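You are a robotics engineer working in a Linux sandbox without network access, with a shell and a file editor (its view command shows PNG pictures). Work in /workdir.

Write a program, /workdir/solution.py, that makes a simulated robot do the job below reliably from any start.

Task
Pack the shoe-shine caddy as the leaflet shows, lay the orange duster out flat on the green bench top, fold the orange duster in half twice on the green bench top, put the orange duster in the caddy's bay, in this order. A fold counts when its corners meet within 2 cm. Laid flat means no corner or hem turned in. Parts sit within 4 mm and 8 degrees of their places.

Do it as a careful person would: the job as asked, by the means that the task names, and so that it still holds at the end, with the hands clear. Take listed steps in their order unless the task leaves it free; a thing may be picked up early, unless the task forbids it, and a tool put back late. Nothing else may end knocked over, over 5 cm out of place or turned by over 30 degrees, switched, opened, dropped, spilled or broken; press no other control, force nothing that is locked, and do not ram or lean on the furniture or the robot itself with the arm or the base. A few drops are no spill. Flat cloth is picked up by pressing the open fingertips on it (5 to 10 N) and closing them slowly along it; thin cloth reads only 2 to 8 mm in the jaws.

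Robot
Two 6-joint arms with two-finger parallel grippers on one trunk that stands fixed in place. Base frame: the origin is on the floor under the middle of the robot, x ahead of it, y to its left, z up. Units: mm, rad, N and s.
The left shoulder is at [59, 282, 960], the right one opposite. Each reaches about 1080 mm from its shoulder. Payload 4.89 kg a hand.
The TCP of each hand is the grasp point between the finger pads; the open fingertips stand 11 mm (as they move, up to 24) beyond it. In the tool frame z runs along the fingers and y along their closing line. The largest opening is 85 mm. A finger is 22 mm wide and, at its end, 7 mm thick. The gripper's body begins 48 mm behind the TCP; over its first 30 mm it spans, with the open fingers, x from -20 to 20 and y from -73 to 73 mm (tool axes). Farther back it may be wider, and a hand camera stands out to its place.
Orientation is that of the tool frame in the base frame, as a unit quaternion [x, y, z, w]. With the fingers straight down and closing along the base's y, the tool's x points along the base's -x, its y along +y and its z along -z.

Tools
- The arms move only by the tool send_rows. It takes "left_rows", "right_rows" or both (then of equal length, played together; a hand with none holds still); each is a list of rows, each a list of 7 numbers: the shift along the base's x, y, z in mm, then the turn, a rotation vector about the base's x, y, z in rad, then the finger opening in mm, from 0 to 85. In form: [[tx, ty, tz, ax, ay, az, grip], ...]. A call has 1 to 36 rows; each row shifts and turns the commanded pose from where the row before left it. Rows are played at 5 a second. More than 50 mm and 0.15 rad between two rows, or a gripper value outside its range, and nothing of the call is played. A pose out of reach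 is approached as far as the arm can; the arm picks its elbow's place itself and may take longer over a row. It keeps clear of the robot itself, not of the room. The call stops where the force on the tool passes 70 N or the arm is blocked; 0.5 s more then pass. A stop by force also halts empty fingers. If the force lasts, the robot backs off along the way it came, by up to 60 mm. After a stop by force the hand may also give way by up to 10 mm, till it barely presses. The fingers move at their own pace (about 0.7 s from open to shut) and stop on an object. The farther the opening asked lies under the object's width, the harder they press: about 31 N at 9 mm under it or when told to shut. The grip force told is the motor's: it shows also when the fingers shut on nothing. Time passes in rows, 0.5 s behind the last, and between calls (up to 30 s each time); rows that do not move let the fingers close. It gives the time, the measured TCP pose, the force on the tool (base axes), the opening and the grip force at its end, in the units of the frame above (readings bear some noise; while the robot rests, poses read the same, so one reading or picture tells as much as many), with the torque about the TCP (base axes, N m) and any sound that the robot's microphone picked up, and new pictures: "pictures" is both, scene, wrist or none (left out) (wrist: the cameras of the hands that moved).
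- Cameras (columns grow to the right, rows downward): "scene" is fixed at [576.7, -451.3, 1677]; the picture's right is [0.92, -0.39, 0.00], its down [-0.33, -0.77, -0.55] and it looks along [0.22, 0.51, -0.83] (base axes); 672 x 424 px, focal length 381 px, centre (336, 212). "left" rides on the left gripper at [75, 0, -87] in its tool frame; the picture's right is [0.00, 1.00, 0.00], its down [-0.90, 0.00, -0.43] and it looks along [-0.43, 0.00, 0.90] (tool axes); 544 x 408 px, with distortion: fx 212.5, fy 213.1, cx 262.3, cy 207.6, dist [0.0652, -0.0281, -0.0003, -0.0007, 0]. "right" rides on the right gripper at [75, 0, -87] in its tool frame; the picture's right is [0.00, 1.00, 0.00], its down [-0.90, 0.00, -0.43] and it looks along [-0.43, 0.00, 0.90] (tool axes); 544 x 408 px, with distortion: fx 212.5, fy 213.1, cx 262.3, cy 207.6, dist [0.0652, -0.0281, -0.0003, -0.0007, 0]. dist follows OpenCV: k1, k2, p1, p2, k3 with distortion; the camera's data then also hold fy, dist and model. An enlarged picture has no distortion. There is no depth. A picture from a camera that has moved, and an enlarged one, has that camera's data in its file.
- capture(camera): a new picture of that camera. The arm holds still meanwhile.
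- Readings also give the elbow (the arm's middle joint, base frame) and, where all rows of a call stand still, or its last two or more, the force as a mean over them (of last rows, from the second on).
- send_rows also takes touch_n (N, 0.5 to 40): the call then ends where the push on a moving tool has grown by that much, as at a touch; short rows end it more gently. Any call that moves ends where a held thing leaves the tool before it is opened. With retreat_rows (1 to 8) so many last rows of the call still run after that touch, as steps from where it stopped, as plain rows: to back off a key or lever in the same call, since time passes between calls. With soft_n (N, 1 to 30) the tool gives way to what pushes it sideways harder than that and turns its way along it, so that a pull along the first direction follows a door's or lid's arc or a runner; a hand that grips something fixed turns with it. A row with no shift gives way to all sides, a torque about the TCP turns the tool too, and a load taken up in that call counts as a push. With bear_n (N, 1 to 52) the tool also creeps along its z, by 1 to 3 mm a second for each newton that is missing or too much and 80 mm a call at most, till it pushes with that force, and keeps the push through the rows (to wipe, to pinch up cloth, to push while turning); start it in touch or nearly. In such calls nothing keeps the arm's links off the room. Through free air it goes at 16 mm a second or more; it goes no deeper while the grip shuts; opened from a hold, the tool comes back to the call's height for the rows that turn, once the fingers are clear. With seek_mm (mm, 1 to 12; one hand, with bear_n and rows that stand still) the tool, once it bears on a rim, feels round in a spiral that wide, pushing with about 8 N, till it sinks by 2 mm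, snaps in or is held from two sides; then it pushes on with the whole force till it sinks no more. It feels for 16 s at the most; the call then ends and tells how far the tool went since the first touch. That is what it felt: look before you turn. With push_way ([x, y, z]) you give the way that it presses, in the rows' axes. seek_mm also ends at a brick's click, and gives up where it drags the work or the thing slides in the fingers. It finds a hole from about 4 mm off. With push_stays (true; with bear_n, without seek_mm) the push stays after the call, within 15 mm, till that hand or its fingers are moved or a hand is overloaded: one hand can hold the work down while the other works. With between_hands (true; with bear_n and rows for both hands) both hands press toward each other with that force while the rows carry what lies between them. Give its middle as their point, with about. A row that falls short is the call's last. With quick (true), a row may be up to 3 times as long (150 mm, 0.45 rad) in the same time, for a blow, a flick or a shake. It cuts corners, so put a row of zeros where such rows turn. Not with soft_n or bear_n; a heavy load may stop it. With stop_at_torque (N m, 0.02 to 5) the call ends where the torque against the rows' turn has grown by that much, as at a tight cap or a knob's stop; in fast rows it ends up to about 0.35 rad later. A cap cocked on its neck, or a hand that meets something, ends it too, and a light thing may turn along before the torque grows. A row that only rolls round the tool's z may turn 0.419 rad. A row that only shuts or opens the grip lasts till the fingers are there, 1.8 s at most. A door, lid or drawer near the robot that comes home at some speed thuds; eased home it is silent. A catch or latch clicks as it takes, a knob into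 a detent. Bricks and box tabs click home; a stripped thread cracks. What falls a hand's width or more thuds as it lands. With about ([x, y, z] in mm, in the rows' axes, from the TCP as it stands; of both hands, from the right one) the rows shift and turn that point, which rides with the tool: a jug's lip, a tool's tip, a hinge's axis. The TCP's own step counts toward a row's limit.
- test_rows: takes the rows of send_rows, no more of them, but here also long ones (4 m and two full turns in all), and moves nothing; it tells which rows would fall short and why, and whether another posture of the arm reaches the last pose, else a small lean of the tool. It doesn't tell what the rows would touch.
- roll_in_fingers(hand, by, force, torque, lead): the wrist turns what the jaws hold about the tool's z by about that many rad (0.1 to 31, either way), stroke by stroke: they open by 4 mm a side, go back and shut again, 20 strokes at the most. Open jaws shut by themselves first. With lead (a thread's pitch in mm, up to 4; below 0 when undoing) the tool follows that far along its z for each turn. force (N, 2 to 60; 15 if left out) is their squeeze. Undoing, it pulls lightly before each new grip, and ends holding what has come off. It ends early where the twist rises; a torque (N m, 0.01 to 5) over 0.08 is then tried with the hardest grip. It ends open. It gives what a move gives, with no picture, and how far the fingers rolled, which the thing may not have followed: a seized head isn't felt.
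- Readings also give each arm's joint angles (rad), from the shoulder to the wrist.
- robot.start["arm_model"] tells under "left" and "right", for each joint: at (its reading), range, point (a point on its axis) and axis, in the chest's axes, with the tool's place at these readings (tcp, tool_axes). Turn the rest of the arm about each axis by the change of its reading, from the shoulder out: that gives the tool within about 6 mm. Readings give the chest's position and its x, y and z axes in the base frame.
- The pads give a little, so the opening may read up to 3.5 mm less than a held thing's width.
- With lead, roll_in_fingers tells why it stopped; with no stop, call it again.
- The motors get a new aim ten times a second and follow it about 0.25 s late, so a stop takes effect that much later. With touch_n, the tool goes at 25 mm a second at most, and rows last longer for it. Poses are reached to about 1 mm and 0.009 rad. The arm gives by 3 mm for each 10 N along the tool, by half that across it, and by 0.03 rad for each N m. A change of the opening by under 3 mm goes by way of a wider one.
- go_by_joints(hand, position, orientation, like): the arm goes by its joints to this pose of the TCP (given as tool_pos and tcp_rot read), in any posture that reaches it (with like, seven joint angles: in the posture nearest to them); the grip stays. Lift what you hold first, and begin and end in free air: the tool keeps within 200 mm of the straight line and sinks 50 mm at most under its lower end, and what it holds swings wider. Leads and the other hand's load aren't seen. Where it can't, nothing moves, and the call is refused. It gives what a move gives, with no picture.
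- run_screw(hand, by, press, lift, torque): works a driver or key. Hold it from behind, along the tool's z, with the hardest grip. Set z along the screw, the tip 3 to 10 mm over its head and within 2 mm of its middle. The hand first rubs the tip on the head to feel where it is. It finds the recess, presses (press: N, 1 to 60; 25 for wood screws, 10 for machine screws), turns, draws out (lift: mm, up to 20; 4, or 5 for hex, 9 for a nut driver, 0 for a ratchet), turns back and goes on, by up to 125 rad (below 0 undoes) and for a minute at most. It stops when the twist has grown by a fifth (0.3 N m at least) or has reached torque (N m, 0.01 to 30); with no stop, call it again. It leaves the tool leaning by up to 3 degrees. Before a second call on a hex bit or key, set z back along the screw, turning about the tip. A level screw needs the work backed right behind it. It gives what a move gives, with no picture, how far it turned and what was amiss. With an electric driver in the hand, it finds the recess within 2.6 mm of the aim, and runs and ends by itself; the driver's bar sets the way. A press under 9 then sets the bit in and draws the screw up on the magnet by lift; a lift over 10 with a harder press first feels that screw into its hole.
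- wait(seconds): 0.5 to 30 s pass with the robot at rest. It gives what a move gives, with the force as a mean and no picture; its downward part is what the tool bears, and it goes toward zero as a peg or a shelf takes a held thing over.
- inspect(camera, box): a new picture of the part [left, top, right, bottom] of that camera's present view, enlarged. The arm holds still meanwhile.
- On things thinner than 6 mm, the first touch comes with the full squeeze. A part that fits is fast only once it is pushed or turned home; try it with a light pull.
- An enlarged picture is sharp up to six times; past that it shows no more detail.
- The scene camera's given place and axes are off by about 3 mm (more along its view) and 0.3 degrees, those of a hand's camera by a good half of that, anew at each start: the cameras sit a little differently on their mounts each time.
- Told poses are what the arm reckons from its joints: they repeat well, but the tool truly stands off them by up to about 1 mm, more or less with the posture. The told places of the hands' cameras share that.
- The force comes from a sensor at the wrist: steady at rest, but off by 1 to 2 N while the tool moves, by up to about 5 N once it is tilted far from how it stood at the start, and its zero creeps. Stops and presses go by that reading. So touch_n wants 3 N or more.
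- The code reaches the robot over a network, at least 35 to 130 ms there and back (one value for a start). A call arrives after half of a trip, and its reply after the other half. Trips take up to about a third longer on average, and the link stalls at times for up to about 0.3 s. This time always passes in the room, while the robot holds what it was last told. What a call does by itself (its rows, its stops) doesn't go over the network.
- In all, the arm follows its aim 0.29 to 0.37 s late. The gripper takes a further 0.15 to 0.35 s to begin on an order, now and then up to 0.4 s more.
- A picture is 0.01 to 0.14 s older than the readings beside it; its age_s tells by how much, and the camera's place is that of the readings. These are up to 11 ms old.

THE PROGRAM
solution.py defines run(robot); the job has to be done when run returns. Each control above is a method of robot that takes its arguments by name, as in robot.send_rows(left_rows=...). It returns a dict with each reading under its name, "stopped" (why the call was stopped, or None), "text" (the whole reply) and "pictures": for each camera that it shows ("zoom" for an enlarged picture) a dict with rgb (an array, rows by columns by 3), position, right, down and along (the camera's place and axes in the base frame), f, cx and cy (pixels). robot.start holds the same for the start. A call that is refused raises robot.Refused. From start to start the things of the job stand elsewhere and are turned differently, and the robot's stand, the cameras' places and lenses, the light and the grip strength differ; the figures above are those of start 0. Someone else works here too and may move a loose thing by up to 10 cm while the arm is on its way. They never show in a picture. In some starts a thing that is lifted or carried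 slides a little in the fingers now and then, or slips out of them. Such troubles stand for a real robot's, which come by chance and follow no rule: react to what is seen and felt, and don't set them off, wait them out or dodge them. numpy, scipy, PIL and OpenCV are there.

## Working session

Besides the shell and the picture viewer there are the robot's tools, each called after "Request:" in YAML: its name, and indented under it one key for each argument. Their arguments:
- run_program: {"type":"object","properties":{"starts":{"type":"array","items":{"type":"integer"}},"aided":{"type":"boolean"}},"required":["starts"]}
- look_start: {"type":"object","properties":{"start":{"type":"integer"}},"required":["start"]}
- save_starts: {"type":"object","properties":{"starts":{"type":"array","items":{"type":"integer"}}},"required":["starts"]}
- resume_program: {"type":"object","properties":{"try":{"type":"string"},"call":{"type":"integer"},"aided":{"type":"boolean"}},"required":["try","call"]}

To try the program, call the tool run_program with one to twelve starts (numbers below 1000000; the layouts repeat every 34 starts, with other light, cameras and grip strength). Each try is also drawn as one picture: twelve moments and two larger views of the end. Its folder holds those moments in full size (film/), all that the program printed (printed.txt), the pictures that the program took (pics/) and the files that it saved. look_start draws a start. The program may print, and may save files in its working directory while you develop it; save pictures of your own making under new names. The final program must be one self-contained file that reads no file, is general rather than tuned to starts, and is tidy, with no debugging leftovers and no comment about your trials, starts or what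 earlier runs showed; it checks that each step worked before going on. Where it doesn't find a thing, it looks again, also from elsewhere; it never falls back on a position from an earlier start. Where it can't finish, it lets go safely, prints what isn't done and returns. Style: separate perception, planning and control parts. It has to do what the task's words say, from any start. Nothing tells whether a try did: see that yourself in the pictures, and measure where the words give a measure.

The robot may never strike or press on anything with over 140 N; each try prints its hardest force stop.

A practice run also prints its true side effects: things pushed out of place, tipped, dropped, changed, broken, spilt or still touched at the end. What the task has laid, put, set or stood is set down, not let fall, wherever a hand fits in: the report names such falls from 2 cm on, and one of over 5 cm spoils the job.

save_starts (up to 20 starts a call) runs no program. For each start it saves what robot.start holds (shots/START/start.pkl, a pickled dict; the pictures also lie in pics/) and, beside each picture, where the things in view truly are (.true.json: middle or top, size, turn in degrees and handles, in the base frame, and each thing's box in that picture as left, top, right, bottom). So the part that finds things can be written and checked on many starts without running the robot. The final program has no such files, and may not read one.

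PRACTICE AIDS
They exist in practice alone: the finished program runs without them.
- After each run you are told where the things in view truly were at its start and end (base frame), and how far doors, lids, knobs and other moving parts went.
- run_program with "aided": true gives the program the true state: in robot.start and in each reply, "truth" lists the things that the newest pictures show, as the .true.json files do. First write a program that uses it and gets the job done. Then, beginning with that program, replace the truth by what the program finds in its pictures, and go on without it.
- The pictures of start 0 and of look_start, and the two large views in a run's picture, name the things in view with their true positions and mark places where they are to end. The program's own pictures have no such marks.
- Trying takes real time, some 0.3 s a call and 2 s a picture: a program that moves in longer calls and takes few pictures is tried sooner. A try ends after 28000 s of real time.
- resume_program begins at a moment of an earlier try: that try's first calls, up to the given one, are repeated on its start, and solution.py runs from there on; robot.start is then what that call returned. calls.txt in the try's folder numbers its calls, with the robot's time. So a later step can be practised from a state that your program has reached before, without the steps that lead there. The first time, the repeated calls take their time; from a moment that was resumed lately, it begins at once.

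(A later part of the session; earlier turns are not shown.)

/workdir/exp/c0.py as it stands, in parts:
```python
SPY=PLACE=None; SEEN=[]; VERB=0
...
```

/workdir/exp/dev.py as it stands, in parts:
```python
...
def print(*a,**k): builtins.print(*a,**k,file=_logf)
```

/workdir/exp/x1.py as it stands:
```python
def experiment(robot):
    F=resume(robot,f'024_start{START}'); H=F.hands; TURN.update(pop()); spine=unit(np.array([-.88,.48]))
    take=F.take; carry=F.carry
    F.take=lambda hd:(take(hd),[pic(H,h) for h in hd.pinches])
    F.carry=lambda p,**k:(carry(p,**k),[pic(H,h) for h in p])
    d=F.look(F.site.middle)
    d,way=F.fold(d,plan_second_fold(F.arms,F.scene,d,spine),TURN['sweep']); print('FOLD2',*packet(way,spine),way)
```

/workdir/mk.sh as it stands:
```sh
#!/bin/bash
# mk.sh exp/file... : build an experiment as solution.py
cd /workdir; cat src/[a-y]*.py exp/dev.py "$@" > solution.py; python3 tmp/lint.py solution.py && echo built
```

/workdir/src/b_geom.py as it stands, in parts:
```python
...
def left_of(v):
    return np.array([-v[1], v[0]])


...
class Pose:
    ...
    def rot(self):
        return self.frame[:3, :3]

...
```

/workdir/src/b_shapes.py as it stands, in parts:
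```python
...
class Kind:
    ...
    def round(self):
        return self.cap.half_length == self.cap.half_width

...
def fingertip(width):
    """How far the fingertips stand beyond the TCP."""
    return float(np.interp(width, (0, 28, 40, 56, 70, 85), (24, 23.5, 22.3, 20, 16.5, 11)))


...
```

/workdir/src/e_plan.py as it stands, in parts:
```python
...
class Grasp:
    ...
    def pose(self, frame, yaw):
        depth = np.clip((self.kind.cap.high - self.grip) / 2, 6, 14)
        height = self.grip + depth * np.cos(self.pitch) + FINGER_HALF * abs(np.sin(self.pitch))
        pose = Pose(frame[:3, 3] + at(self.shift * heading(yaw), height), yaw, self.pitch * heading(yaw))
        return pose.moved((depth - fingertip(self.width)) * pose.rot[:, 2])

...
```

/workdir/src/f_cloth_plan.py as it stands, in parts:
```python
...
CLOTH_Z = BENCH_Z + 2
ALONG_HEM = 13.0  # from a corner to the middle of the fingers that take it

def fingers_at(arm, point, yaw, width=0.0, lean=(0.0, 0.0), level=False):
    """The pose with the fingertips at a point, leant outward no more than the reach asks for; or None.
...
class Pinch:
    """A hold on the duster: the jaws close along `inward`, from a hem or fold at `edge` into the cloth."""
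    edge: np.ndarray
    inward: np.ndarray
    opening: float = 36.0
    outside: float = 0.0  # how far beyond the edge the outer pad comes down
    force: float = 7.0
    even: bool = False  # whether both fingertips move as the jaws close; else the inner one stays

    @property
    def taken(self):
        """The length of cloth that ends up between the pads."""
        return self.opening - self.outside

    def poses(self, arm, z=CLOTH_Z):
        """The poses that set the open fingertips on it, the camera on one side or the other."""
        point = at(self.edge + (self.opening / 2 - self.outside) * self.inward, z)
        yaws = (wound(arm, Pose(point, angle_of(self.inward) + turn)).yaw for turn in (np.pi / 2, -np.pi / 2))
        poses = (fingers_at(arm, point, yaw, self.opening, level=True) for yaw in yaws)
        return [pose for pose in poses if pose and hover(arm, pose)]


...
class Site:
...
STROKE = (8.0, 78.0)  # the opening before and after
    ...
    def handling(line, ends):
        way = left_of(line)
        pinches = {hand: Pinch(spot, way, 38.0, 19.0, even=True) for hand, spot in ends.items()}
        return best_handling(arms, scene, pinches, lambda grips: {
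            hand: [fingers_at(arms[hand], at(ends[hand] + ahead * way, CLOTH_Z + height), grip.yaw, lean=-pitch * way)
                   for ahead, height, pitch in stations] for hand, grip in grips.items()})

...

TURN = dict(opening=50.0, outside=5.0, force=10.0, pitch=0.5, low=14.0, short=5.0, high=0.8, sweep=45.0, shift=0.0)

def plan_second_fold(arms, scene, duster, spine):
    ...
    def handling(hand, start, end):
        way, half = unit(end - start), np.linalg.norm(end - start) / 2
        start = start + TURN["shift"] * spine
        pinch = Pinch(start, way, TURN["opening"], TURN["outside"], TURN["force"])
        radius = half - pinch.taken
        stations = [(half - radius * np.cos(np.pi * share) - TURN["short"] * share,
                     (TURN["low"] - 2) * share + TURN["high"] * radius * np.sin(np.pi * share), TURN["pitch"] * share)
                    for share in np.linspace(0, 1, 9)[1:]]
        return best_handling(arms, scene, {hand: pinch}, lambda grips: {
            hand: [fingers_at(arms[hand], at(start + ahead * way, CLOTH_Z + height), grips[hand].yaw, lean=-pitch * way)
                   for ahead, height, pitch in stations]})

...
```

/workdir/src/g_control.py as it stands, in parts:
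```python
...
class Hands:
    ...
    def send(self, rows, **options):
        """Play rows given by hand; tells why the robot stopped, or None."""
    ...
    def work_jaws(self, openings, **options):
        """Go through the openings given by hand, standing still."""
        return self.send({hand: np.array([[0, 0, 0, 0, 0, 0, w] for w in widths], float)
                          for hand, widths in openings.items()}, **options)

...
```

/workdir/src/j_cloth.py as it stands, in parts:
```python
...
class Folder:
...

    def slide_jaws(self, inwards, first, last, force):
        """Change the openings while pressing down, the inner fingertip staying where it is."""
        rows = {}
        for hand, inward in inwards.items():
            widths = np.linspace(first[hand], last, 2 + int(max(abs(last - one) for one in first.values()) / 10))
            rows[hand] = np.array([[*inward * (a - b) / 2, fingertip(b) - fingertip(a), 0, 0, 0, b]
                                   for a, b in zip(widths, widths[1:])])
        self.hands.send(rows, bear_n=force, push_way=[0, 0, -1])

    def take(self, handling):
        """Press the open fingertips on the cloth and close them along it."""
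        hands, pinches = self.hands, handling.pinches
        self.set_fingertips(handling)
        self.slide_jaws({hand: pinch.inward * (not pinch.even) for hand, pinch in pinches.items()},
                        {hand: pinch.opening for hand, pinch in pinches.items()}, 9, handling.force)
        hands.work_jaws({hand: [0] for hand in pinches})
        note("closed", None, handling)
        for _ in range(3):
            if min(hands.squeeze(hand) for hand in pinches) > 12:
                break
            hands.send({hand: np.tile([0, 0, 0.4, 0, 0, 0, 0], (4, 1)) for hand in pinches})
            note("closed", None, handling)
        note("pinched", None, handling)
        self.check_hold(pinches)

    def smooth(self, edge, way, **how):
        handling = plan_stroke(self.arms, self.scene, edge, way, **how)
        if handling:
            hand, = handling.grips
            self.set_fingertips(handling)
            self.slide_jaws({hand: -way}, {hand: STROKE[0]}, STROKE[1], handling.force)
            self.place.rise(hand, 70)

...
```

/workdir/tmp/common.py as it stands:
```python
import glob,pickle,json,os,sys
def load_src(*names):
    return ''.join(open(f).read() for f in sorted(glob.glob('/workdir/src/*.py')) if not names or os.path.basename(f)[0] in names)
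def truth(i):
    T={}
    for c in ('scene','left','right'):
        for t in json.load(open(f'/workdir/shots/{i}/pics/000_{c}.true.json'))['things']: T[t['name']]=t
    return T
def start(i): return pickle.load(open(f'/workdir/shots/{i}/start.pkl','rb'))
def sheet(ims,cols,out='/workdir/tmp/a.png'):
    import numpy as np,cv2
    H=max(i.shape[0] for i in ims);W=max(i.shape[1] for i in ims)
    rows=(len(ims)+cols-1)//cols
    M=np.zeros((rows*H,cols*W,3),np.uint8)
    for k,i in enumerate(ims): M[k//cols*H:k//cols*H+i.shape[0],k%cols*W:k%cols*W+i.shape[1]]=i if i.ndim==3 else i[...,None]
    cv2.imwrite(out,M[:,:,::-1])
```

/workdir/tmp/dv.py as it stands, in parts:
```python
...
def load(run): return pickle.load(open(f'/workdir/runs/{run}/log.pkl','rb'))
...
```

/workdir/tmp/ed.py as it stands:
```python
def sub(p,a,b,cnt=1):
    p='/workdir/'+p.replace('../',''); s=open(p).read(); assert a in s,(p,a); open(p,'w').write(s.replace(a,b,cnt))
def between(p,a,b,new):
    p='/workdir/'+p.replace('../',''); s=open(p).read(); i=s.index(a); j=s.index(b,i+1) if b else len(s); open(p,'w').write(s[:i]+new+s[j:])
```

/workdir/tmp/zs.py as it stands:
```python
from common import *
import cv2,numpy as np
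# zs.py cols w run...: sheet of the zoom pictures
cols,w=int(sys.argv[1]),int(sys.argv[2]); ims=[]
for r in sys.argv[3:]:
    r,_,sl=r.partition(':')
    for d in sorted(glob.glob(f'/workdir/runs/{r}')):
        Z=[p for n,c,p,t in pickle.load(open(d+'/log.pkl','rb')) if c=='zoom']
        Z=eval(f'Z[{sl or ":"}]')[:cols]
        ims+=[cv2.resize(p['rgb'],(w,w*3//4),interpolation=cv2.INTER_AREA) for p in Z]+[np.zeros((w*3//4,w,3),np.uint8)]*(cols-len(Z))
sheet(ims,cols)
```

View /workdir/tmp/a.png

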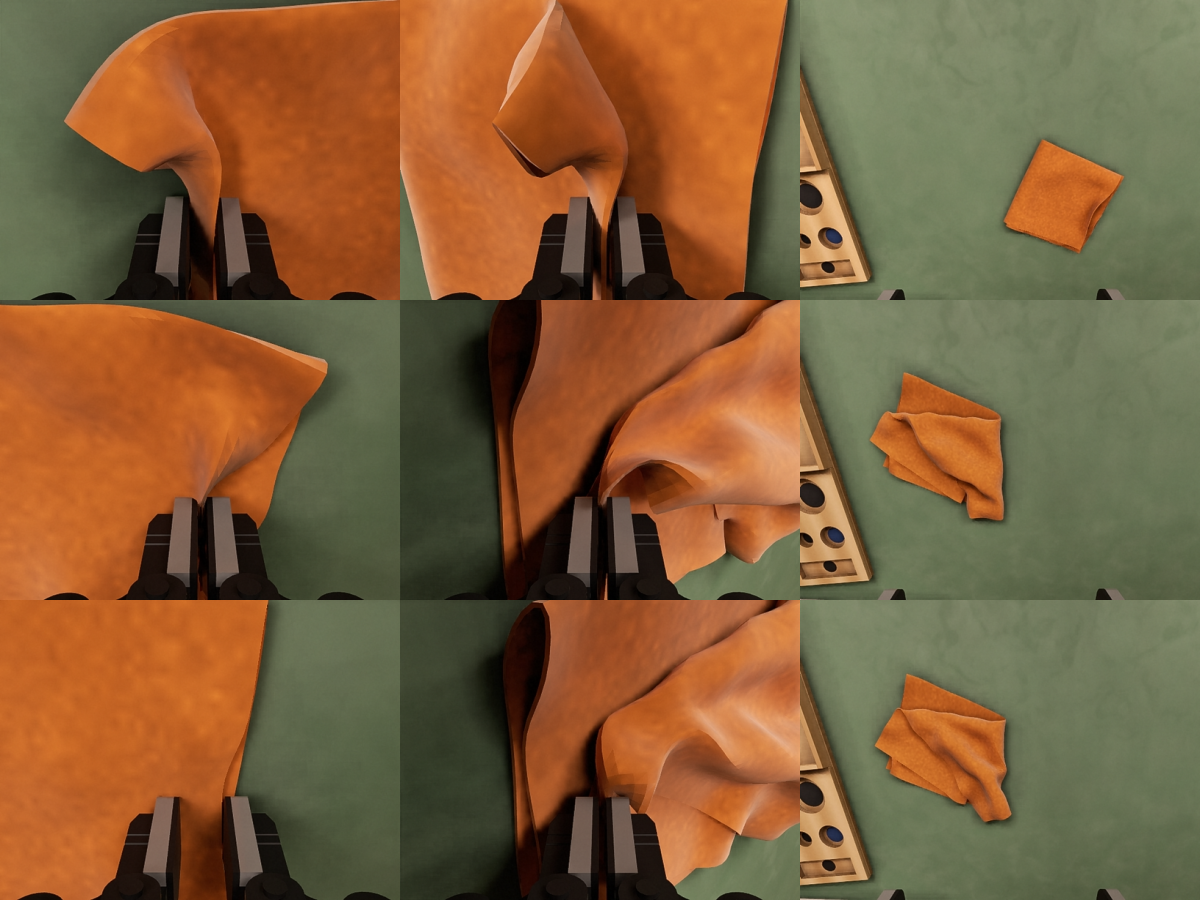

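```bash
cd /workdir; cat > tmp/tq.py <<'E'
import pickle,sys,numpy as np
from scipy.spatial.transform import Rotation as R
h=sys.argv[1]
for run in sys.argv[2:]:
    H=pickle.load(open(f'/workdir/runs/{run}/hist.pkl','rb')); print(run); z=None
    for n,name,k,r in H:
        if h+'_rows' in k:
            M=R.from_quat(r[h+'_tcp_rot']).as_matrix(); F=np.array(r[h+'_force']); T=np.array(r[h+'_ft_torque'])
            if r[h+'_tool_pos'][2]<800: print(' ',n,'bear' if 'bear_n' in k else '    ',f"z{r[h+'_tool_pos'][2]:.1f} w{r[h+'_gripper_width']} roll{M[2,1]:.3f} Ftool",(M.T@F).round(1),'T',(M.T@T).round(2))
E
python3 tmp/tq.py left 029_start2 030_start2 031_start2; grep -n "def fingertip" -A8 src/*.py; grep -n "class Pose" -A55 src/*.py
```

```text
029_start2
  4      z787.2 w50.4 roll0.001 Ftool [-0.3 -1.1  0.1] T [-0.17  0.05 -0.01]
  5      z765.9 w50.4 roll-0.002 Ftool [-0.4 -1.  -0.6] T [-0.12  0.07 -0.  ]
  6 bear z761.7 w52.0 roll0.009 Ftool [ 1.7  0.5 -9.2] T [-0.35  0.07 -0.06]
  7 bear z765.8 w11.2 roll-0.000 Ftool [  1.4  -4.3 -13.3] T [-0.24  0.05 -0.01]
  8      z766.1 w8.0 roll0.005 Ftool [ -0.1  -2.4 -12.5] T [-0.18  0.04 -0.02]
  10      z769.0 w5.6 roll-0.489 Ftool [-0.5 -1.1 -1.8] T [-0.06  0.08  0.01]
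  12      z769.5 w22.8 roll-0.489 Ftool [-0.5 -2.2 -2.7] T [-0.08  0.07 -0.02]
030_start2
  4      z789.4 w40.4 roll-0.001 Ftool [-0.6 -0.8 -0.1] T [-0.13  0.07 -0.02]
  5      z767.6 w40.4 roll-0.001 Ftool [-0.6 -1.1 -0.4] T [-0.14  0.1   0.  ]
  6 bear z764.1 w40.8 roll-0.006 Ftool [ 1.  -0.8 -6.5] T [0.08 0.06 0.03]
  7 bear z766.5 w7.6 roll0.008 Ftool [-0.4  0.4 -7.7] T [-0.13  0.08  0.  ]
  8      z766.4 w2.8 roll0.003 Ftool [-0.1 -0.8 -8. ] T [-0.03  0.11 -0.02]
  10      z769.1 w2.4 roll0.716 Ftool [ 0.4 -0.4  0.2] T [-0.15 -0.02 -0.02]
  12      z769.6 w22.0 roll0.717 Ftool [ 0.6  1.3 -1.2] T [-0.17 -0.14 -0.01]
031_start2
  4      z789.9 w34.4 roll0.001 Ftool [-0.1 -0.8  0.1] T [-0.1   0.03  0.01]
  5      z768.2 w34.4 roll0.001 Ftool [-0.3 -0.8 -0.8] T [-0.09  0.06 -0.01]
  6 bear z765.4 w34.4 roll-0.000 Ftool [ 0.5 -0.5 -5.2] T [ 0.01  0.03 -0.  ]
  7 bear z766.6 w14.0 roll0.001 Ftool [ 0.   0.9 -5.6] T [-0.05  0.05  0.  ]
  8      z766.7 w13.2 roll0.004 Ftool [-0.7  0.5 -5.5] T [-0.09  0.03 -0.01]
  10      z770.2 w2.0 roll0.715 Ftool [ 0.4 -0.2  0.1] T [-0.12 -0.06 -0.02]
  12      z770.5 w22.0 roll0.715 Ftool [ 0.7  1.4 -0.4] T [-0.11 -0.12  0.01]
src/b_shapes.py:86:def fingertip(width):
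src/b_shapes.py-87-    """How far the fingertips stand beyond the TCP."""
src/b_shapes.py-88-    return float(np.interp(width, (0, 28, 40, 56, 70, 85), (24, 23.5, 22.3, 20, 16.5, 11)))
src/b_shapes.py-89-
src/b_shapes.py-90-
src/b_shapes.py-91-def finger_pieces(width):
src/b_shapes.py-92-    """The fingers and the palm, in the tool frame."""
src/b_shapes.py-93-    tip, pad = fingertip(width), width / 2
src/b_shapes.py-94-    one_side = ((11, (pad, pad + 7), (tip - 37, tip)), (11, (pad, pad + 14), (tip - 38, tip - 7)),
src/b_geom.py:114:class Pose:
src/b_geom.py-115-    """A pose of the TCP: turned by yaw about the vertical, then leant.
src/b_geom.py-116-
src/b_geom.py-117-    At yaw 0 the jaws close along y and the camera is on the robot's side. lean is the
src/b_geom.py-118-    level way in which the fingers point, its length the angle from straight down.
src/b_geom.py-119-    """
src/b_geom.py-120-    pos: np.ndarray
src/b_geom.py-121-    yaw: float = 0.0
src/b_geom.py-122-    lean: np.ndarray = field(default_factory=lambda: np.zeros(2))
src/b_geom.py-123-
src/b_geom.py-124-    @cached_property
src/b_geom.py-125-    def frame(self):
src/b_geom.py-126-        return frame_at(self.pos, self.yaw, (self.lean[1], -self.lean[0], 0.0)) @ FINGERS_DOWN
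src/b_geom.py-127-
src/b_geom.py-128-    @property
src/b_geom.py-129-    def rot(self):
src/b_geom.py-130-        return self.frame[:3, :3]
src/b_geom.py-131-
src/b_geom.py-132-    @staticmethod
src/b_geom.py-133-    def from_rot(pos, rot, yaw_near=0.0):
src/b_geom.py-134-        lean = unit(rot[:2, 2]) * np.arccos(np.clip(-rot[2, 2], -1, 1))
src/b_geom.py-135-        upright = Rotation.from_rotvec([-lean[1], lean[0], 0.0]).as_matrix() @ rot
src/b_geom.py-136-        yaw = yaw_near + wrap(angle_of(-upright[:2, 0]) - yaw_near)
src/b_geom.py-137-        return Pose(np.array(pos, float), yaw, lean)
src/b_geom.py-138-
src/b_geom.py-139-    def moved(self, shift):
src/b_geom.py-140-        return replace(self, pos=self.pos + shift)
src/b_geom.py-141-
src/b_geom.py-142-    def at_height(self, z):
src/b_geom.py-143-        return replace(self, pos=at(self.pos, z))
src/b_geom.py-144-
src/b_geom.py-145-    def toward(self, other, share):
src/b_geom.py-146-        return Pose(self.pos + share * (other.pos - self.pos),
src/b_geom.py-147-                    self.yaw + share * (other.yaw - self.yaw),
src/b_geom.py-148-                    self.lean + share * (other.lean - self.lean))
src/b_geom.py-149-
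src/b_geom.py-150-    def turn_to(self, other):
src/b_geom.py-151-        """An upper bound of the angle turned on the way to the other pose."""
src/b_geom.py-152-        return float(np.hypot(other.yaw - self.yaw, np.linalg.norm(other.lean - self.lean)))
src/b_geom.py-153-
src/b_geom.py-154-
src/b_geom.py-155-class View:
src/b_geom.py-156-    """A picture with the camera that took it."""
src/b_geom.py-157-
src/b_geom.py-158-    def __init__(self, picture, mount=np.eye(4)):
src/b_geom.py-159-        """mount is the camera's true frame within the frame that the picture tells."""
src/b_geom.py-160-        self.rgb = np.ascontiguousarray(picture["rgb"])
src/b_geom.py-161-        told = frame_at(picture["position"])
src/b_geom.py-162-        told[:3, :3] = np.array([picture[k] for k in ("right", "down", "along")]).T
src/b_geom.py-163-        self.frame = told @ mount
src/b_geom.py-164-        self.origin, self.axes = self.frame[:3, 3], self.frame[:3, :3].T
src/b_geom.py-165-        self.hidden = np.zeros(self.rgb.shape[:2], np.uint8)
src/b_geom.py-166-        self.focal = np.array([picture["f"], picture.get("fy", picture["f"])], float)
src/b_geom.py-167-        self.centre = np.array([picture["cx"], picture["cy"]], float) - 0.5
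src/b_geom.py-168-        self.dist = np.array(picture.get("dist", np.zeros(5)), float)
src/b_geom.py-169-        self.size = np.array(self.rgb.shape[1::-1])
```

```bash
cd /workdir/tmp; python3 - <<'E'
from ed import *
sub('src/f_cloth_plan.py','''    even: bool = False  # whether both fingertips move as the jaws close; else the inner one stays
''','''    even: bool = False  # whether both fingertips move as the jaws close; else the inner one stays
    step: float = 0.0  # how much lower the outer fingertip has to be, to touch the bench beside a stack

    def roll(self, opening):
        return self.step / (max(opening, ROLL_TILL) + 7)
''')
sub('src/f_cloth_plan.py',"fingers_at(arm, point, yaw, self.opening, level=True) for","fingers_at(arm, point, yaw, self.opening, self.roll(self.opening) * self.inward, True) for")
sub('src/f_cloth_plan.py','ALONG_HEM = 13.0','ROLL_TILL = 24.0\nALONG_HEM = 13.0')
sub('src/f_cloth_plan.py','TURN["force"])','TURN["force"], step=TURN["step"])')
sub('src/f_cloth_plan.py','shift=0.0)','shift=0.0, step=2.4)')
between('src/j_cloth.py','    def slide_jaws','    def take','''    def slide_jaws(self, pinches, last):
        """Change the openings to `last` while pressing down."""
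        count = 2 + int(max(abs(last - pinch.opening) for pinch in pinches.values()) / 10)
        rows = {}
        for hand, pinch in pinches.items():
            widths = np.linspace(pinch.opening, last, count)
            rows[hand] = np.array([[*pinch.inward * (not pinch.even) * (a - b) / 2, fingertip(b) - fingertip(a),
                                    *left_of(pinch.inward) * (pinch.roll(a) - pinch.roll(b)), 0, b]
                                   for a, b in zip(widths, widths[1:])])
        self.hands.send(rows, bear_n=max(pinch.force for pinch in pinches.values()), push_way=[0, 0, -1])

''')
between('src/j_cloth.py','        self.slide_jaws({hand: pinch.inward * (not','        hands.work_jaws({hand: [0] for','        self.slide_jaws(pinches, 9.0)\n')
sub('src/j_cloth.py',"self.slide_jaws({hand: -way}, {hand: STROKE[0]}, STROKE[1], handling.force)","self.slide_jaws(handling.pinches, STROKE[1])")
E
cd /workdir; cat >> exp/rs.py <<'E'
def levers(F):
    "print where the load sits (mm toward the inner pad) at set and after sliding"
    H=F.hands; sl=F.slide_jaws
    def lever(h,p,n0):
        r0=SPY.hist[n0][3]; r=SPY.last; dF=np.array(r[h+'_force'])-r0[h+'_force']; dT=(np.array(r[h+'_ft_torque'])-r0[h+'_ft_torque'])*1000
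        dT=dT-np.cross(23*H.pose(h).rot[:,2],dF); return f"{-dT[:2]@left_of(p.inward)/dF[2]:.0f}@{dF[2]:.0f}N"
    def slide(P,last):
        n0=max(i for i,e in enumerate(SPY.hist) if 'touch_n' in e[2])-1
        for h,p in P.items():
            if len(P)>1 or not p.step: return sl(P,last)
            out=[lever(h,p,n0)]
            mid=(p.opening+last)/2; sl(P,mid); out.append(lever(h,p,n0)); sl({h:replace(p,opening=mid)},last); out.append(lever(h,p,n0)); print('levers',out)
    F.slide_jaws=slide
E
sed -i 's/    take=F.take; carry/    levers(F); take=F.take; carry/' exp/x1.py
cat > tmp/queue.txt <<'E'
dict(opening=42,outside=10,force=8,pitch=.9,low=16,sweep=30,step=2.2)
dict(opening=42,outside=10,force=8,pitch=.9,low=16,sweep=30,step=3.2)
dict(opening=50,outside=10,force=12,pitch=.9,low=16,sweep=35,step=1.8)
E
./mk.sh exp/c0.py exp/rs.py exp/x1.py
```

```text
built
```

Request:
resume_program:
  try: "026_start2"
  call: 95

```text
start 2: the program crashed; ended at 232 s after 2 calls; force stops 0; side effects: none; picture: runs/032_start2/film.png
truly, at the start (base frame, mm): black wax tin middle [794.0, -361.0, 753.0], turned -137.0 degrees; brown wax tin middle [656.0, -253.0, 753.0], turned -10.0 degrees; cream wax tin middle [1048.0, -280.0, 753.0], turned -107.0 degrees; black dauber middle [892.0, -260.0, 768.0], turned 122.0 degrees; brown dauber middle [695.0, -320.0, 768.0], turned 143.0 degrees; cream dauber middle [676.0, -435.0, 768.0], turned 160.0 degrees; blue cream pot middle [750.0, -489.0, 763.0], turned -116.0 degrees; red cream pot middle [625.0, -330.0, 763.0], turned 87.0 degrees; black buffing brush middle [774.0, -265.0, 758.0], turned 3.0 degrees; brown buffing brush middle [920.0, -412.0, 758.0], turned 37.0 degrees; orange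 duster middle [789.0, 240.0, 755.0], its own corners [[868.0, 308.0, 745.0], [863.0, 229.0, 741.0], [800.0, 120.0, 774.0], [672.0, 299.0, 745.0]], 37% lying open; green bench top top [930.0, 100.0, 740.0], turned -90.0 degrees; caddy's bay top [702.0, -10.0, 752.0], turned -90.0 degrees; shoe-shine caddy middle [795.0, -10.0, 758.0], turned -90.0 degrees
truly, at the end (base frame, mm): black wax tin middle [794.0, -361.0, 753.0], turned -137.0 degrees; brown wax tin middle [656.0, -253.0, 753.0], turned -10.0 degrees; cream wax tin middle [1048.0, -280.0, 753.0], turned -107.0 degrees; black dauber middle [892.0, -260.0, 768.0], turned 122.0 degrees; brown dauber middle [695.0, -320.0, 768.0], turned 143.0 degrees; cream dauber middle [676.0, -435.0, 768.0], turned 160.0 degrees; blue cream pot middle [750.0, -489.0, 763.0], turned -116.0 degrees; red cream pot middle [625.0, -330.0, 763.0], turned 87.0 degrees; black buffing brush middle [774.0, -265.0, 758.0], turned 3.0 degrees; brown buffing brush middle [920.0, -412.0, 758.0], turned 37.0 degrees; orange duster middle [827.0, 348.0, 743.0], its own corners [[952.0, 441.0, 746.0], [818.0, 201.0, 747.0], [812.0, 196.0, 741.0], [944.0, 435.0, 745.0]], 53% lying open; green bench top top [930.0, 100.0, 740.0], turned -90.0 degrees; caddy's bay top [702.0, -10.0, 752.0], turned -90.0 degrees
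Traceback (most recent call last):
  File "solution.py", line 2337, in run
    try: experiment(robot)
         ~~~~~~~~~~^^^^^^^
  File "solution.py", line 2363, in experiment
    d=F.look(F.site.middle)
  File "solution.py", line 2075, in look
    note("seen", None, duster)
    ~~~~^^^^^^^^^^^^^^^^^^^^^^
  File "solution.py", line 2304, in note
    d=a[0]; t=R.truth['orange duster']; C=own(); SEEN.append((R.n,d.outline,t,PLACE.hands.mounts))
              ~~~~~~~^^^^^^^^^^^^^^^^^
KeyError: 'orange duster'
```

```bash
cd /workdir; cat > tmp/queue.txt <<'E'
dict(opening=42,outside=10,force=8,pitch=.9,low=16,sweep=30,step=2.2)
dict(opening=42,outside=10,force=8,pitch=.9,low=16,sweep=30,step=3.2)
dict(opening=50,outside=10,force=12,pitch=.9,low=16,sweep=35,step=1.8)
E
```

```text
(no output)
```

Request:
resume_program:
  try: "026_start2"
  call: 95
  aided: true

```text
start 2: the program ran to its end; ended at 257 s after 16 calls; force stops 0; side effects: none; picture: runs/033_start2/film.png
truly, at the start (base frame, mm): black wax tin middle [794.0, -361.0, 753.0], turned -137.0 degrees; brown wax tin middle [656.0, -253.0, 753.0], turned -10.0 degrees; cream wax tin middle [1048.0, -280.0, 753.0], turned -107.0 degrees; black dauber middle [892.0, -260.0, 768.0], turned 122.0 degrees; brown dauber middle [695.0, -320.0, 768.0], turned 143.0 degrees; cream dauber middle [676.0, -435.0, 768.0], turned 160.0 degrees; blue cream pot middle [750.0, -489.0, 763.0], turned -116.0 degrees; red cream pot middle [625.0, -330.0, 763.0], turned 87.0 degrees; black buffing brush middle [774.0, -265.0, 758.0], turned 3.0 degrees; brown buffing brush middle [920.0, -412.0, 758.0], turned 37.0 degrees; orange duster middle [789.0, 240.0, 755.0], its own corners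 [[868.0, 308.0, 745.0], [863.0, 229.0, 741.0], [800.0, 120.0, 774.0], [672.0, 299.0, 745.0]], 37% lying open; green bench top top [930.0, 100.0, 740.0], turned -90.0 degrees; caddy's bay top [702.0, -10.0, 752.0], turned -90.0 degrees; shoe-shine caddy middle [795.0, -10.0, 758.0], turned -90.0 degrees
truly, at the end (base frame, mm): black wax tin middle [794.0, -361.0, 753.0], turned -137.0 degrees; brown wax tin middle [656.0, -253.0, 753.0], turned -10.0 degrees; cream wax tin middle [1048.0, -280.0, 753.0], turned -107.0 degrees; black dauber middle [892.0, -260.0, 768.0], turned 122.0 degrees; brown dauber middle [695.0, -320.0, 768.0], turned 143.0 degrees; cream dauber middle [676.0, -435.0, 768.0], turned 160.0 degrees; blue cream pot middle [750.0, -489.0, 763.0], turned -116.0 degrees; red cream pot middle [625.0, -330.0, 763.0], turned 87.0 degrees; black buffing brush middle [774.0, -265.0, 758.0], turned 3.0 degrees; brown buffing brush middle [920.0, -412.0, 758.0], turned 37.0 degrees; orange duster middle [775.0, 270.0, 747.0], its own corners [[759.0, 190.0, 748.0], [809.0, 190.0, 749.0], [804.0, 184.0, 741.0], [803.0, 209.0, 744.0]], 27% lying open; green bench top top [930.0, 100.0, 740.0], turned -90.0 degrees; caddy's bay top [702.0, -10.0, 752.0], turned -90.0 degrees
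```

Request:
resume_program:
  try: "026_start2"
  call: 95
  aided: true

```text
start 2: the program ran to its end; ended at 258 s after 16 calls; force stops 0; side effects: none; picture: runs/034_start2/film.png
truly, at the start (base frame, mm): black wax tin middle [794.0, -361.0, 753.0], turned -137.0 degrees; brown wax tin middle [656.0, -253.0, 753.0], turned -10.0 degrees; cream wax tin middle [1048.0, -280.0, 753.0], turned -107.0 degrees; black dauber middle [892.0, -260.0, 768.0], turned 122.0 degrees; brown dauber middle [695.0, -320.0, 768.0], turned 143.0 degrees; cream dauber middle [676.0, -435.0, 768.0], turned 160.0 degrees; blue cream pot middle [750.0, -489.0, 763.0], turned -116.0 degrees; red cream pot middle [625.0, -330.0, 763.0], turned 87.0 degrees; black buffing brush middle [774.0, -265.0, 758.0], turned 3.0 degrees; brown buffing brush middle [920.0, -412.0, 758.0], turned 37.0 degrees; orange duster middle [789.0, 240.0, 755.0], its own corners [[868.0, 308.0, 745.0], [863.0, 229.0, 741.0], [800.0, 120.0, 774.0], [672.0, 299.0, 745.0]], 37% lying open; green bench top top [930.0, 100.0, 740.0], turned -90.0 degrees; caddy's bay top [702.0, -10.0, 752.0], turned -90.0 degrees; shoe-shine caddy middle [795.0, -10.0, 758.0], turned -90.0 degrees
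truly, at the end (base frame, mm): black wax tin middle [794.0, -361.0, 753.0], turned -137.0 degrees; brown wax tin middle [656.0, -253.0, 753.0], turned -10.0 degrees; cream wax tin middle [1048.0, -280.0, 753.0], turned -107.0 degrees; black dauber middle [892.0, -260.0, 768.0], turned 122.0 degrees; brown dauber middle [695.0, -320.0, 768.0], turned 143.0 degrees; cream dauber middle [676.0, -435.0, 768.0], turned 160.0 degrees; blue cream pot middle [750.0, -489.0, 763.0], turned -116.0 degrees; red cream pot middle [625.0, -330.0, 763.0], turned 87.0 degrees; black buffing brush middle [774.0, -265.0, 758.0], turned 3.0 degrees; brown buffing brush middle [920.0, -412.0, 758.0], turned 37.0 degrees; orange duster middle [785.0, 281.0, 750.0], its own corners [[771.0, 208.0, 745.0], [809.0, 194.0, 747.0], [800.0, 181.0, 741.0], [858.0, 289.0, 744.0]], 30% lying open; green bench top top [930.0, 100.0, 740.0], turned -90.0 degrees; caddy's bay top [702.0, -10.0, 752.0], turned -90.0 degrees
```

Request:
resume_program:
  try: "026_start2"
  call: 95
  aided: true

```text
start 2: the program ran to its end; ended at 263 s after 17 calls; force stops 0; side effects: none; picture: runs/035_start2/film.png
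truly, at the start (base frame, mm): black wax tin middle [794.0, -361.0, 753.0], turned -137.0 degrees; brown wax tin middle [656.0, -253.0, 753.0], turned -10.0 degrees; cream wax tin middle [1048.0, -280.0, 753.0], turned -107.0 degrees; black dauber middle [892.0, -260.0, 768.0], turned 122.0 degrees; brown dauber middle [695.0, -320.0, 768.0], turned 143.0 degrees; cream dauber middle [676.0, -435.0, 768.0], turned 160.0 degrees; blue cream pot middle [750.0, -489.0, 763.0], turned -116.0 degrees; red cream pot middle [625.0, -330.0, 763.0], turned 87.0 degrees; black buffing brush middle [774.0, -265.0, 758.0], turned 3.0 degrees; brown buffing brush middle [920.0, -412.0, 758.0], turned 37.0 degrees; orange duster middle [789.0, 240.0, 755.0], its own corners [[868.0, 308.0, 745.0], [863.0, 229.0, 741.0], [800.0, 120.0, 774.0], [672.0, 299.0, 745.0]], 37% lying open; green bench top top [930.0, 100.0, 740.0], turned -90.0 degrees; caddy's bay top [702.0, -10.0, 752.0], turned -90.0 degrees; shoe-shine caddy middle [795.0, -10.0, 758.0], turned -90.0 degrees
truly, at the end (base frame, mm): black wax tin middle [794.0, -361.0, 753.0], turned -137.0 degrees; brown wax tin middle [656.0, -253.0, 753.0], turned -10.0 degrees; cream wax tin middle [1048.0, -280.0, 753.0], turned -107.0 degrees; black dauber middle [892.0, -260.0, 768.0], turned 122.0 degrees; brown dauber middle [695.0, -320.0, 768.0], turned 143.0 degrees; cream dauber middle [676.0, -435.0, 768.0], turned 160.0 degrees; blue cream pot middle [750.0, -489.0, 763.0], turned -116.0 degrees; red cream pot middle [625.0, -330.0, 763.0], turned 87.0 degrees; black buffing brush middle [774.0, -265.0, 758.0], turned 3.0 degrees; brown buffing brush middle [920.0, -412.0, 758.0], turned 37.0 degrees; orange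 duster middle [778.0, 264.0, 747.0], its own corners [[804.0, 174.0, 755.0], [809.0, 177.0, 741.0], [802.0, 172.0, 741.0], [794.0, 315.0, 763.0]], 27% lying open; green bench top top [930.0, 100.0, 740.0], turned -90.0 degrees; caddy's bay top [702.0, -10.0, 752.0], turned -90.0 degrees
```

```bash
cd /workdir; cat runs/0{33,34,35}_start2/dev.txt | grep -v "^real\|share 0.53\|pinched"; python3 tmp/zs.py 3 360 '033_start2:1:' '034_start2:1:' '035_start2:1:'
```

```text
VARIANT dict(opening=42,outside=10,force=8,pitch=.9,low=16,sweep=30,step=2.2)
levers ['2@9N', '-10@7N', '6@8N']
[9 245] closed w2.8 g20 F9
[12 249] laid l w2.4 F[-0.6  0.8  0.1]
[16 257] seen share 0.27/0.27 top 776 [133 134 131 136 187 191]   -:0.7 -:0.5 -:0.4 -:0.2 2:0.1
FOLD2 corner spread 50 [[-22, 13, 3], [16, 42, 7], [-8, -2, 8]] [-0.5 -0.9]
VARIANT dict(opening=42,outside=10,force=8,pitch=.9,low=16,sweep=30,step=3.2)
levers ['-13@8N', '-11@9N', '19@9N']
[9 244] closed w2.4 g16 F10
[12 249] laid l w2.4 F[-0.4  0.6 -0.1]
[16 258] seen share 0.31/0.3 top 775 [138 127 174 146 191 221]   -:0.8 -:0.5 2:0.3 -:0.3
FOLD2 corner spread 123 [[-123, 1, 3], [-10, 38, 4], [-16, -2, 6]] [-0.5 -0.9]
VARIANT dict(opening=50,outside=10,force=12,pitch=.9,low=16,sweep=35,step=1.8)
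levers ['18@13N', '28@12N', '22@13N']
[9 249] closed w8.4 g2 F13
[10 251] closed w4.0 g15 F12
[13 255] laid l w3.2 F[-0.8  0.7 -0.1]
[17 263] seen share 0.27/0.27 top 775 [139 133 140 138 194 194]   -:0.9 -:0.8 2:0.7 -:0.4
FOLD2 corner spread 145 [[8, 4, 0], [5, 3, 14], [-115, 79, 22]] [-0.5 -0.9]
```

View /workdir/tmp/a.png

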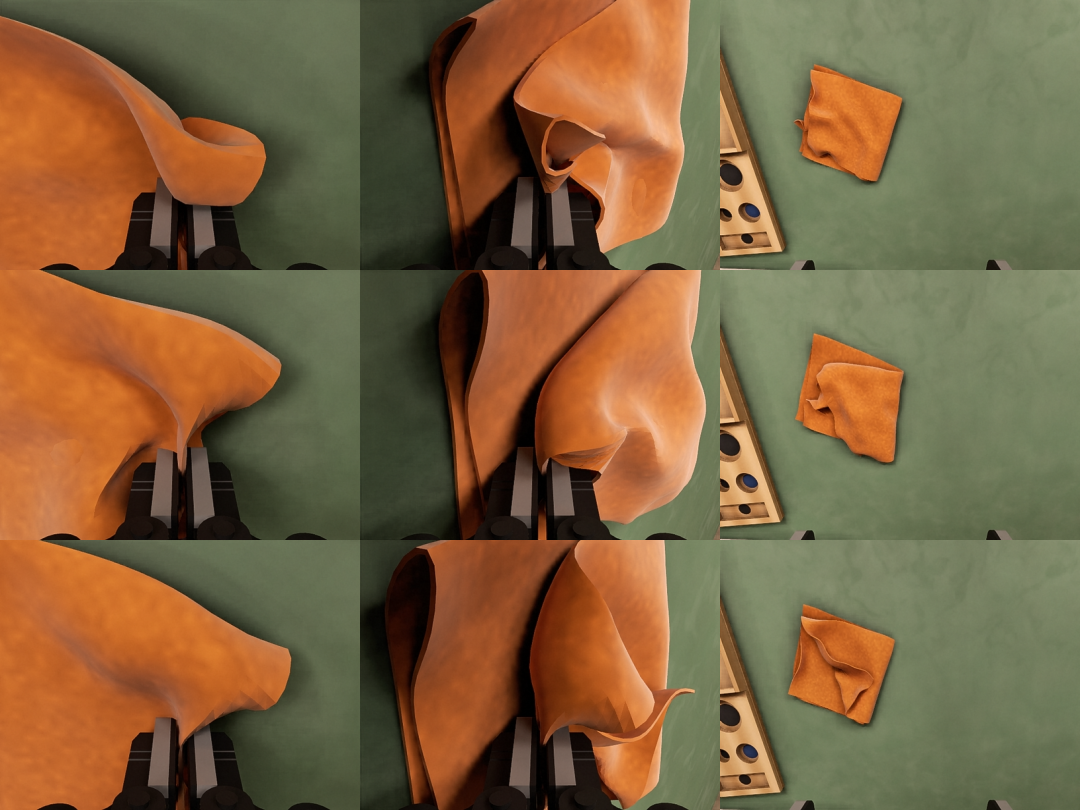

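```bash
cd /workdir; sed -i 's/for pinch in pinches.values()) \/ 10)/for pinch in pinches.values()) \/ 6)/' src/j_cloth.py; cat > tmp/queue.txt <<'E'
dict(opening=72,outside=6,force=10,pitch=.6,low=14,sweep=62,step=2.0,high=1.0)
dict(opening=72,outside=6,force=10,pitch=.6,low=14,sweep=62,step=0.01,high=1.0)
dict(opening=60,outside=5,force=15,pitch=.6,low=14,sweep=52,step=2.0,high=.9)
E
./mk.sh exp/c0.py exp/rs.py exp/x1.py
```

```text
built
```

Request:
resume_program:
  try: "026_start2"
  call: 95
  aided: true

```text
start 2: the program ran to its end; ended at 264 s after 19 calls; force stops 0; side effects: none; picture: runs/036_start2/film.png
truly, at the start (base frame, mm): black wax tin middle [794.0, -361.0, 753.0], turned -137.0 degrees; brown wax tin middle [656.0, -253.0, 753.0], turned -10.0 degrees; cream wax tin middle [1048.0, -280.0, 753.0], turned -107.0 degrees; black dauber middle [892.0, -260.0, 768.0], turned 122.0 degrees; brown dauber middle [695.0, -320.0, 768.0], turned 143.0 degrees; cream dauber middle [676.0, -435.0, 768.0], turned 160.0 degrees; blue cream pot middle [750.0, -489.0, 763.0], turned -116.0 degrees; red cream pot middle [625.0, -330.0, 763.0], turned 87.0 degrees; black buffing brush middle [774.0, -265.0, 758.0], turned 3.0 degrees; brown buffing brush middle [920.0, -412.0, 758.0], turned 37.0 degrees; orange duster middle [789.0, 240.0, 755.0], its own corners [[868.0, 308.0, 745.0], [863.0, 229.0, 741.0], [800.0, 120.0, 774.0], [672.0, 299.0, 745.0]], 37% lying open; green bench top top [930.0, 100.0, 740.0], turned -90.0 degrees; caddy's bay top [702.0, -10.0, 752.0], turned -90.0 degrees; shoe-shine caddy middle [795.0, -10.0, 758.0], turned -90.0 degrees
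truly, at the end (base frame, mm): black wax tin middle [794.0, -361.0, 753.0], turned -137.0 degrees; brown wax tin middle [656.0, -253.0, 753.0], turned -10.0 degrees; cream wax tin middle [1048.0, -280.0, 753.0], turned -107.0 degrees; black dauber middle [892.0, -260.0, 768.0], turned 122.0 degrees; brown dauber middle [695.0, -320.0, 768.0], turned 143.0 degrees; cream dauber middle [676.0, -435.0, 768.0], turned 160.0 degrees; blue cream pot middle [750.0, -489.0, 763.0], turned -116.0 degrees; red cream pot middle [625.0, -330.0, 763.0], turned 87.0 degrees; black buffing brush middle [774.0, -265.0, 758.0], turned 3.0 degrees; brown buffing brush middle [920.0, -412.0, 758.0], turned 37.0 degrees; orange duster middle [859.0, 405.0, 745.0], its own corners [[952.0, 439.0, 746.0], [936.0, 445.0, 751.0], [898.0, 374.0, 761.0], [945.0, 433.0, 744.0]], 28% lying open; green bench top top [930.0, 100.0, 740.0], turned -90.0 degrees; caddy's bay top [702.0, -10.0, 752.0], turned -90.0 degrees
```

Request:
resume_program:
  try: "026_start2"
  call: 95
  aided: true

```text
start 2: the program ran to its end; ended at 261 s after 16 calls; force stops 0; side effects: none; picture: runs/037_start2/film.png
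truly, at the start (base frame, mm): black wax tin middle [794.0, -361.0, 753.0], turned -137.0 degrees; brown wax tin middle [656.0, -253.0, 753.0], turned -10.0 degrees; cream wax tin middle [1048.0, -280.0, 753.0], turned -107.0 degrees; black dauber middle [892.0, -260.0, 768.0], turned 122.0 degrees; brown dauber middle [695.0, -320.0, 768.0], turned 143.0 degrees; cream dauber middle [676.0, -435.0, 768.0], turned 160.0 degrees; blue cream pot middle [750.0, -489.0, 763.0], turned -116.0 degrees; red cream pot middle [625.0, -330.0, 763.0], turned 87.0 degrees; black buffing brush middle [774.0, -265.0, 758.0], turned 3.0 degrees; brown buffing brush middle [920.0, -412.0, 758.0], turned 37.0 degrees; orange duster middle [789.0, 240.0, 755.0], its own corners [[868.0, 308.0, 745.0], [863.0, 229.0, 741.0], [800.0, 120.0, 774.0], [672.0, 299.0, 745.0]], 37% lying open; green bench top top [930.0, 100.0, 740.0], turned -90.0 degrees; caddy's bay top [702.0, -10.0, 752.0], turned -90.0 degrees; shoe-shine caddy middle [795.0, -10.0, 758.0], turned -90.0 degrees
truly, at the end (base frame, mm): black wax tin middle [794.0, -361.0, 753.0], turned -137.0 degrees; brown wax tin middle [656.0, -253.0, 753.0], turned -10.0 degrees; cream wax tin middle [1048.0, -280.0, 753.0], turned -107.0 degrees; black dauber middle [892.0, -260.0, 768.0], turned 122.0 degrees; brown dauber middle [695.0, -320.0, 768.0], turned 143.0 degrees; cream dauber middle [676.0, -435.0, 768.0], turned 160.0 degrees; blue cream pot middle [750.0, -489.0, 763.0], turned -116.0 degrees; red cream pot middle [625.0, -330.0, 763.0], turned 87.0 degrees; black buffing brush middle [774.0, -265.0, 758.0], turned 3.0 degrees; brown buffing brush middle [920.0, -412.0, 758.0], turned 37.0 degrees; orange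 duster middle [883.0, 462.0, 745.0], its own corners [[980.0, 489.0, 744.0], [965.0, 491.0, 751.0], [913.0, 423.0, 751.0], [972.0, 483.0, 742.0]], 28% lying open; green bench top top [930.0, 100.0, 740.0], turned -90.0 degrees; caddy's bay top [702.0, -10.0, 752.0], turned -90.0 degrees
```

Request:
resume_program:
  try: "026_start2"
  call: 95
  aided: true

```text
start 2: the program ran to its end; ended at 258 s after 16 calls; force stops 0; side effects: none; picture: runs/038_start2/film.png
truly, at the start (base frame, mm): black wax tin middle [794.0, -361.0, 753.0], turned -137.0 degrees; brown wax tin middle [656.0, -253.0, 753.0], turned -10.0 degrees; cream wax tin middle [1048.0, -280.0, 753.0], turned -107.0 degrees; black dauber middle [892.0, -260.0, 768.0], turned 122.0 degrees; brown dauber middle [695.0, -320.0, 768.0], turned 143.0 degrees; cream dauber middle [676.0, -435.0, 768.0], turned 160.0 degrees; blue cream pot middle [750.0, -489.0, 763.0], turned -116.0 degrees; red cream pot middle [625.0, -330.0, 763.0], turned 87.0 degrees; black buffing brush middle [774.0, -265.0, 758.0], turned 3.0 degrees; brown buffing brush middle [920.0, -412.0, 758.0], turned 37.0 degrees; orange duster middle [789.0, 240.0, 755.0], its own corners [[868.0, 308.0, 745.0], [863.0, 229.0, 741.0], [800.0, 120.0, 774.0], [672.0, 299.0, 745.0]], 37% lying open; green bench top top [930.0, 100.0, 740.0], turned -90.0 degrees; caddy's bay top [702.0, -10.0, 752.0], turned -90.0 degrees; shoe-shine caddy middle [795.0, -10.0, 758.0], turned -90.0 degrees
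truly, at the end (base frame, mm): black wax tin middle [794.0, -361.0, 753.0], turned -137.0 degrees; brown wax tin middle [656.0, -253.0, 753.0], turned -10.0 degrees; cream wax tin middle [1048.0, -280.0, 753.0], turned -107.0 degrees; black dauber middle [892.0, -260.0, 768.0], turned 122.0 degrees; brown dauber middle [695.0, -320.0, 768.0], turned 143.0 degrees; cream dauber middle [676.0, -435.0, 768.0], turned 160.0 degrees; blue cream pot middle [750.0, -489.0, 763.0], turned -116.0 degrees; red cream pot middle [625.0, -330.0, 763.0], turned 87.0 degrees; black buffing brush middle [774.0, -265.0, 758.0], turned 3.0 degrees; brown buffing brush middle [920.0, -412.0, 758.0], turned 37.0 degrees; orange duster middle [770.0, 244.0, 746.0], its own corners [[783.0, 153.0, 757.0], [798.0, 157.0, 741.0], [791.0, 153.0, 741.0], [808.0, 177.0, 752.0]], 27% lying open; green bench top top [930.0, 100.0, 740.0], turned -90.0 degrees; caddy's bay top [702.0, -10.0, 752.0], turned -90.0 degrees
```

```bash
cd /workdir; cat runs/0{36,37,38}_start2/dev.txt | grep -v "^real\|share 0.53\|pinched"; python3 tmp/zs.py 3 360 '036_start2:1:' '037_start2:1:' '038_start2:1:'
```

```text
VARIANT dict(opening=72,outside=6,force=10,pitch=.6,low=14,sweep=62,step=2.0,high=1.0)
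levers ['-17@12N', '-11@12N', '6@9N']
[9 246] closed w7.6 g12 F10
[10 248] closed w6.8 g9 F8
[11 249] closed w6.8 g9 F6
[12 251] closed w6.4 g9 F3
[15 255] laid l w4.4 F[ 0.  -0.6  0.3]
[19 264] seen share 0.28/0.28 top 778 [138 135 143 138 194 197]   -:0.7 -:0.7 0:0.7 -:0.4
FOLD2 corner spread 86 [[9, -3, 2], [6, 14, 7], [-74, 13, 17]] [0.5 0.9]
VARIANT dict(opening=72,outside=6,force=10,pitch=.6,low=14,sweep=62,step=0.01,high=1.0)
levers ['14@9N', '25@11N', '7@10N']
[9 247] closed w3.6 g20 F11
[12 252] laid l w3.6 F[ 0.6 -0.2  1.8]
[16 260] seen share 0.28/0.28 top 777 [137 137 142 138 195 197]   -:0.9 -:0.8 0:0.5 -:0.3
FOLD2 corner spread 94 [[9, -4, 2], [4, 10, 9], [-81, 23, 9]] [0.5 0.9]
VARIANT dict(opening=60,outside=5,force=15,pitch=.6,low=14,sweep=52,step=2.0,high=.9)
levers ['12@16N', '-13@16N', '11@16N']
[9 246] closed w9.6 g20 F16
[12 250] laid l w4.0 F[-0.3 -0.3  1.2]
[16 258] seen share 0.27/0.27 top 768 [141 125 150 139 195 198]   -:0.7 -:0.6 -:0.5 0:0.5
FOLD2 corner spread 35 [[7, 4, 0], [-22, 1, 11], [11, 11, 16]] [-0.5 -0.9]
```

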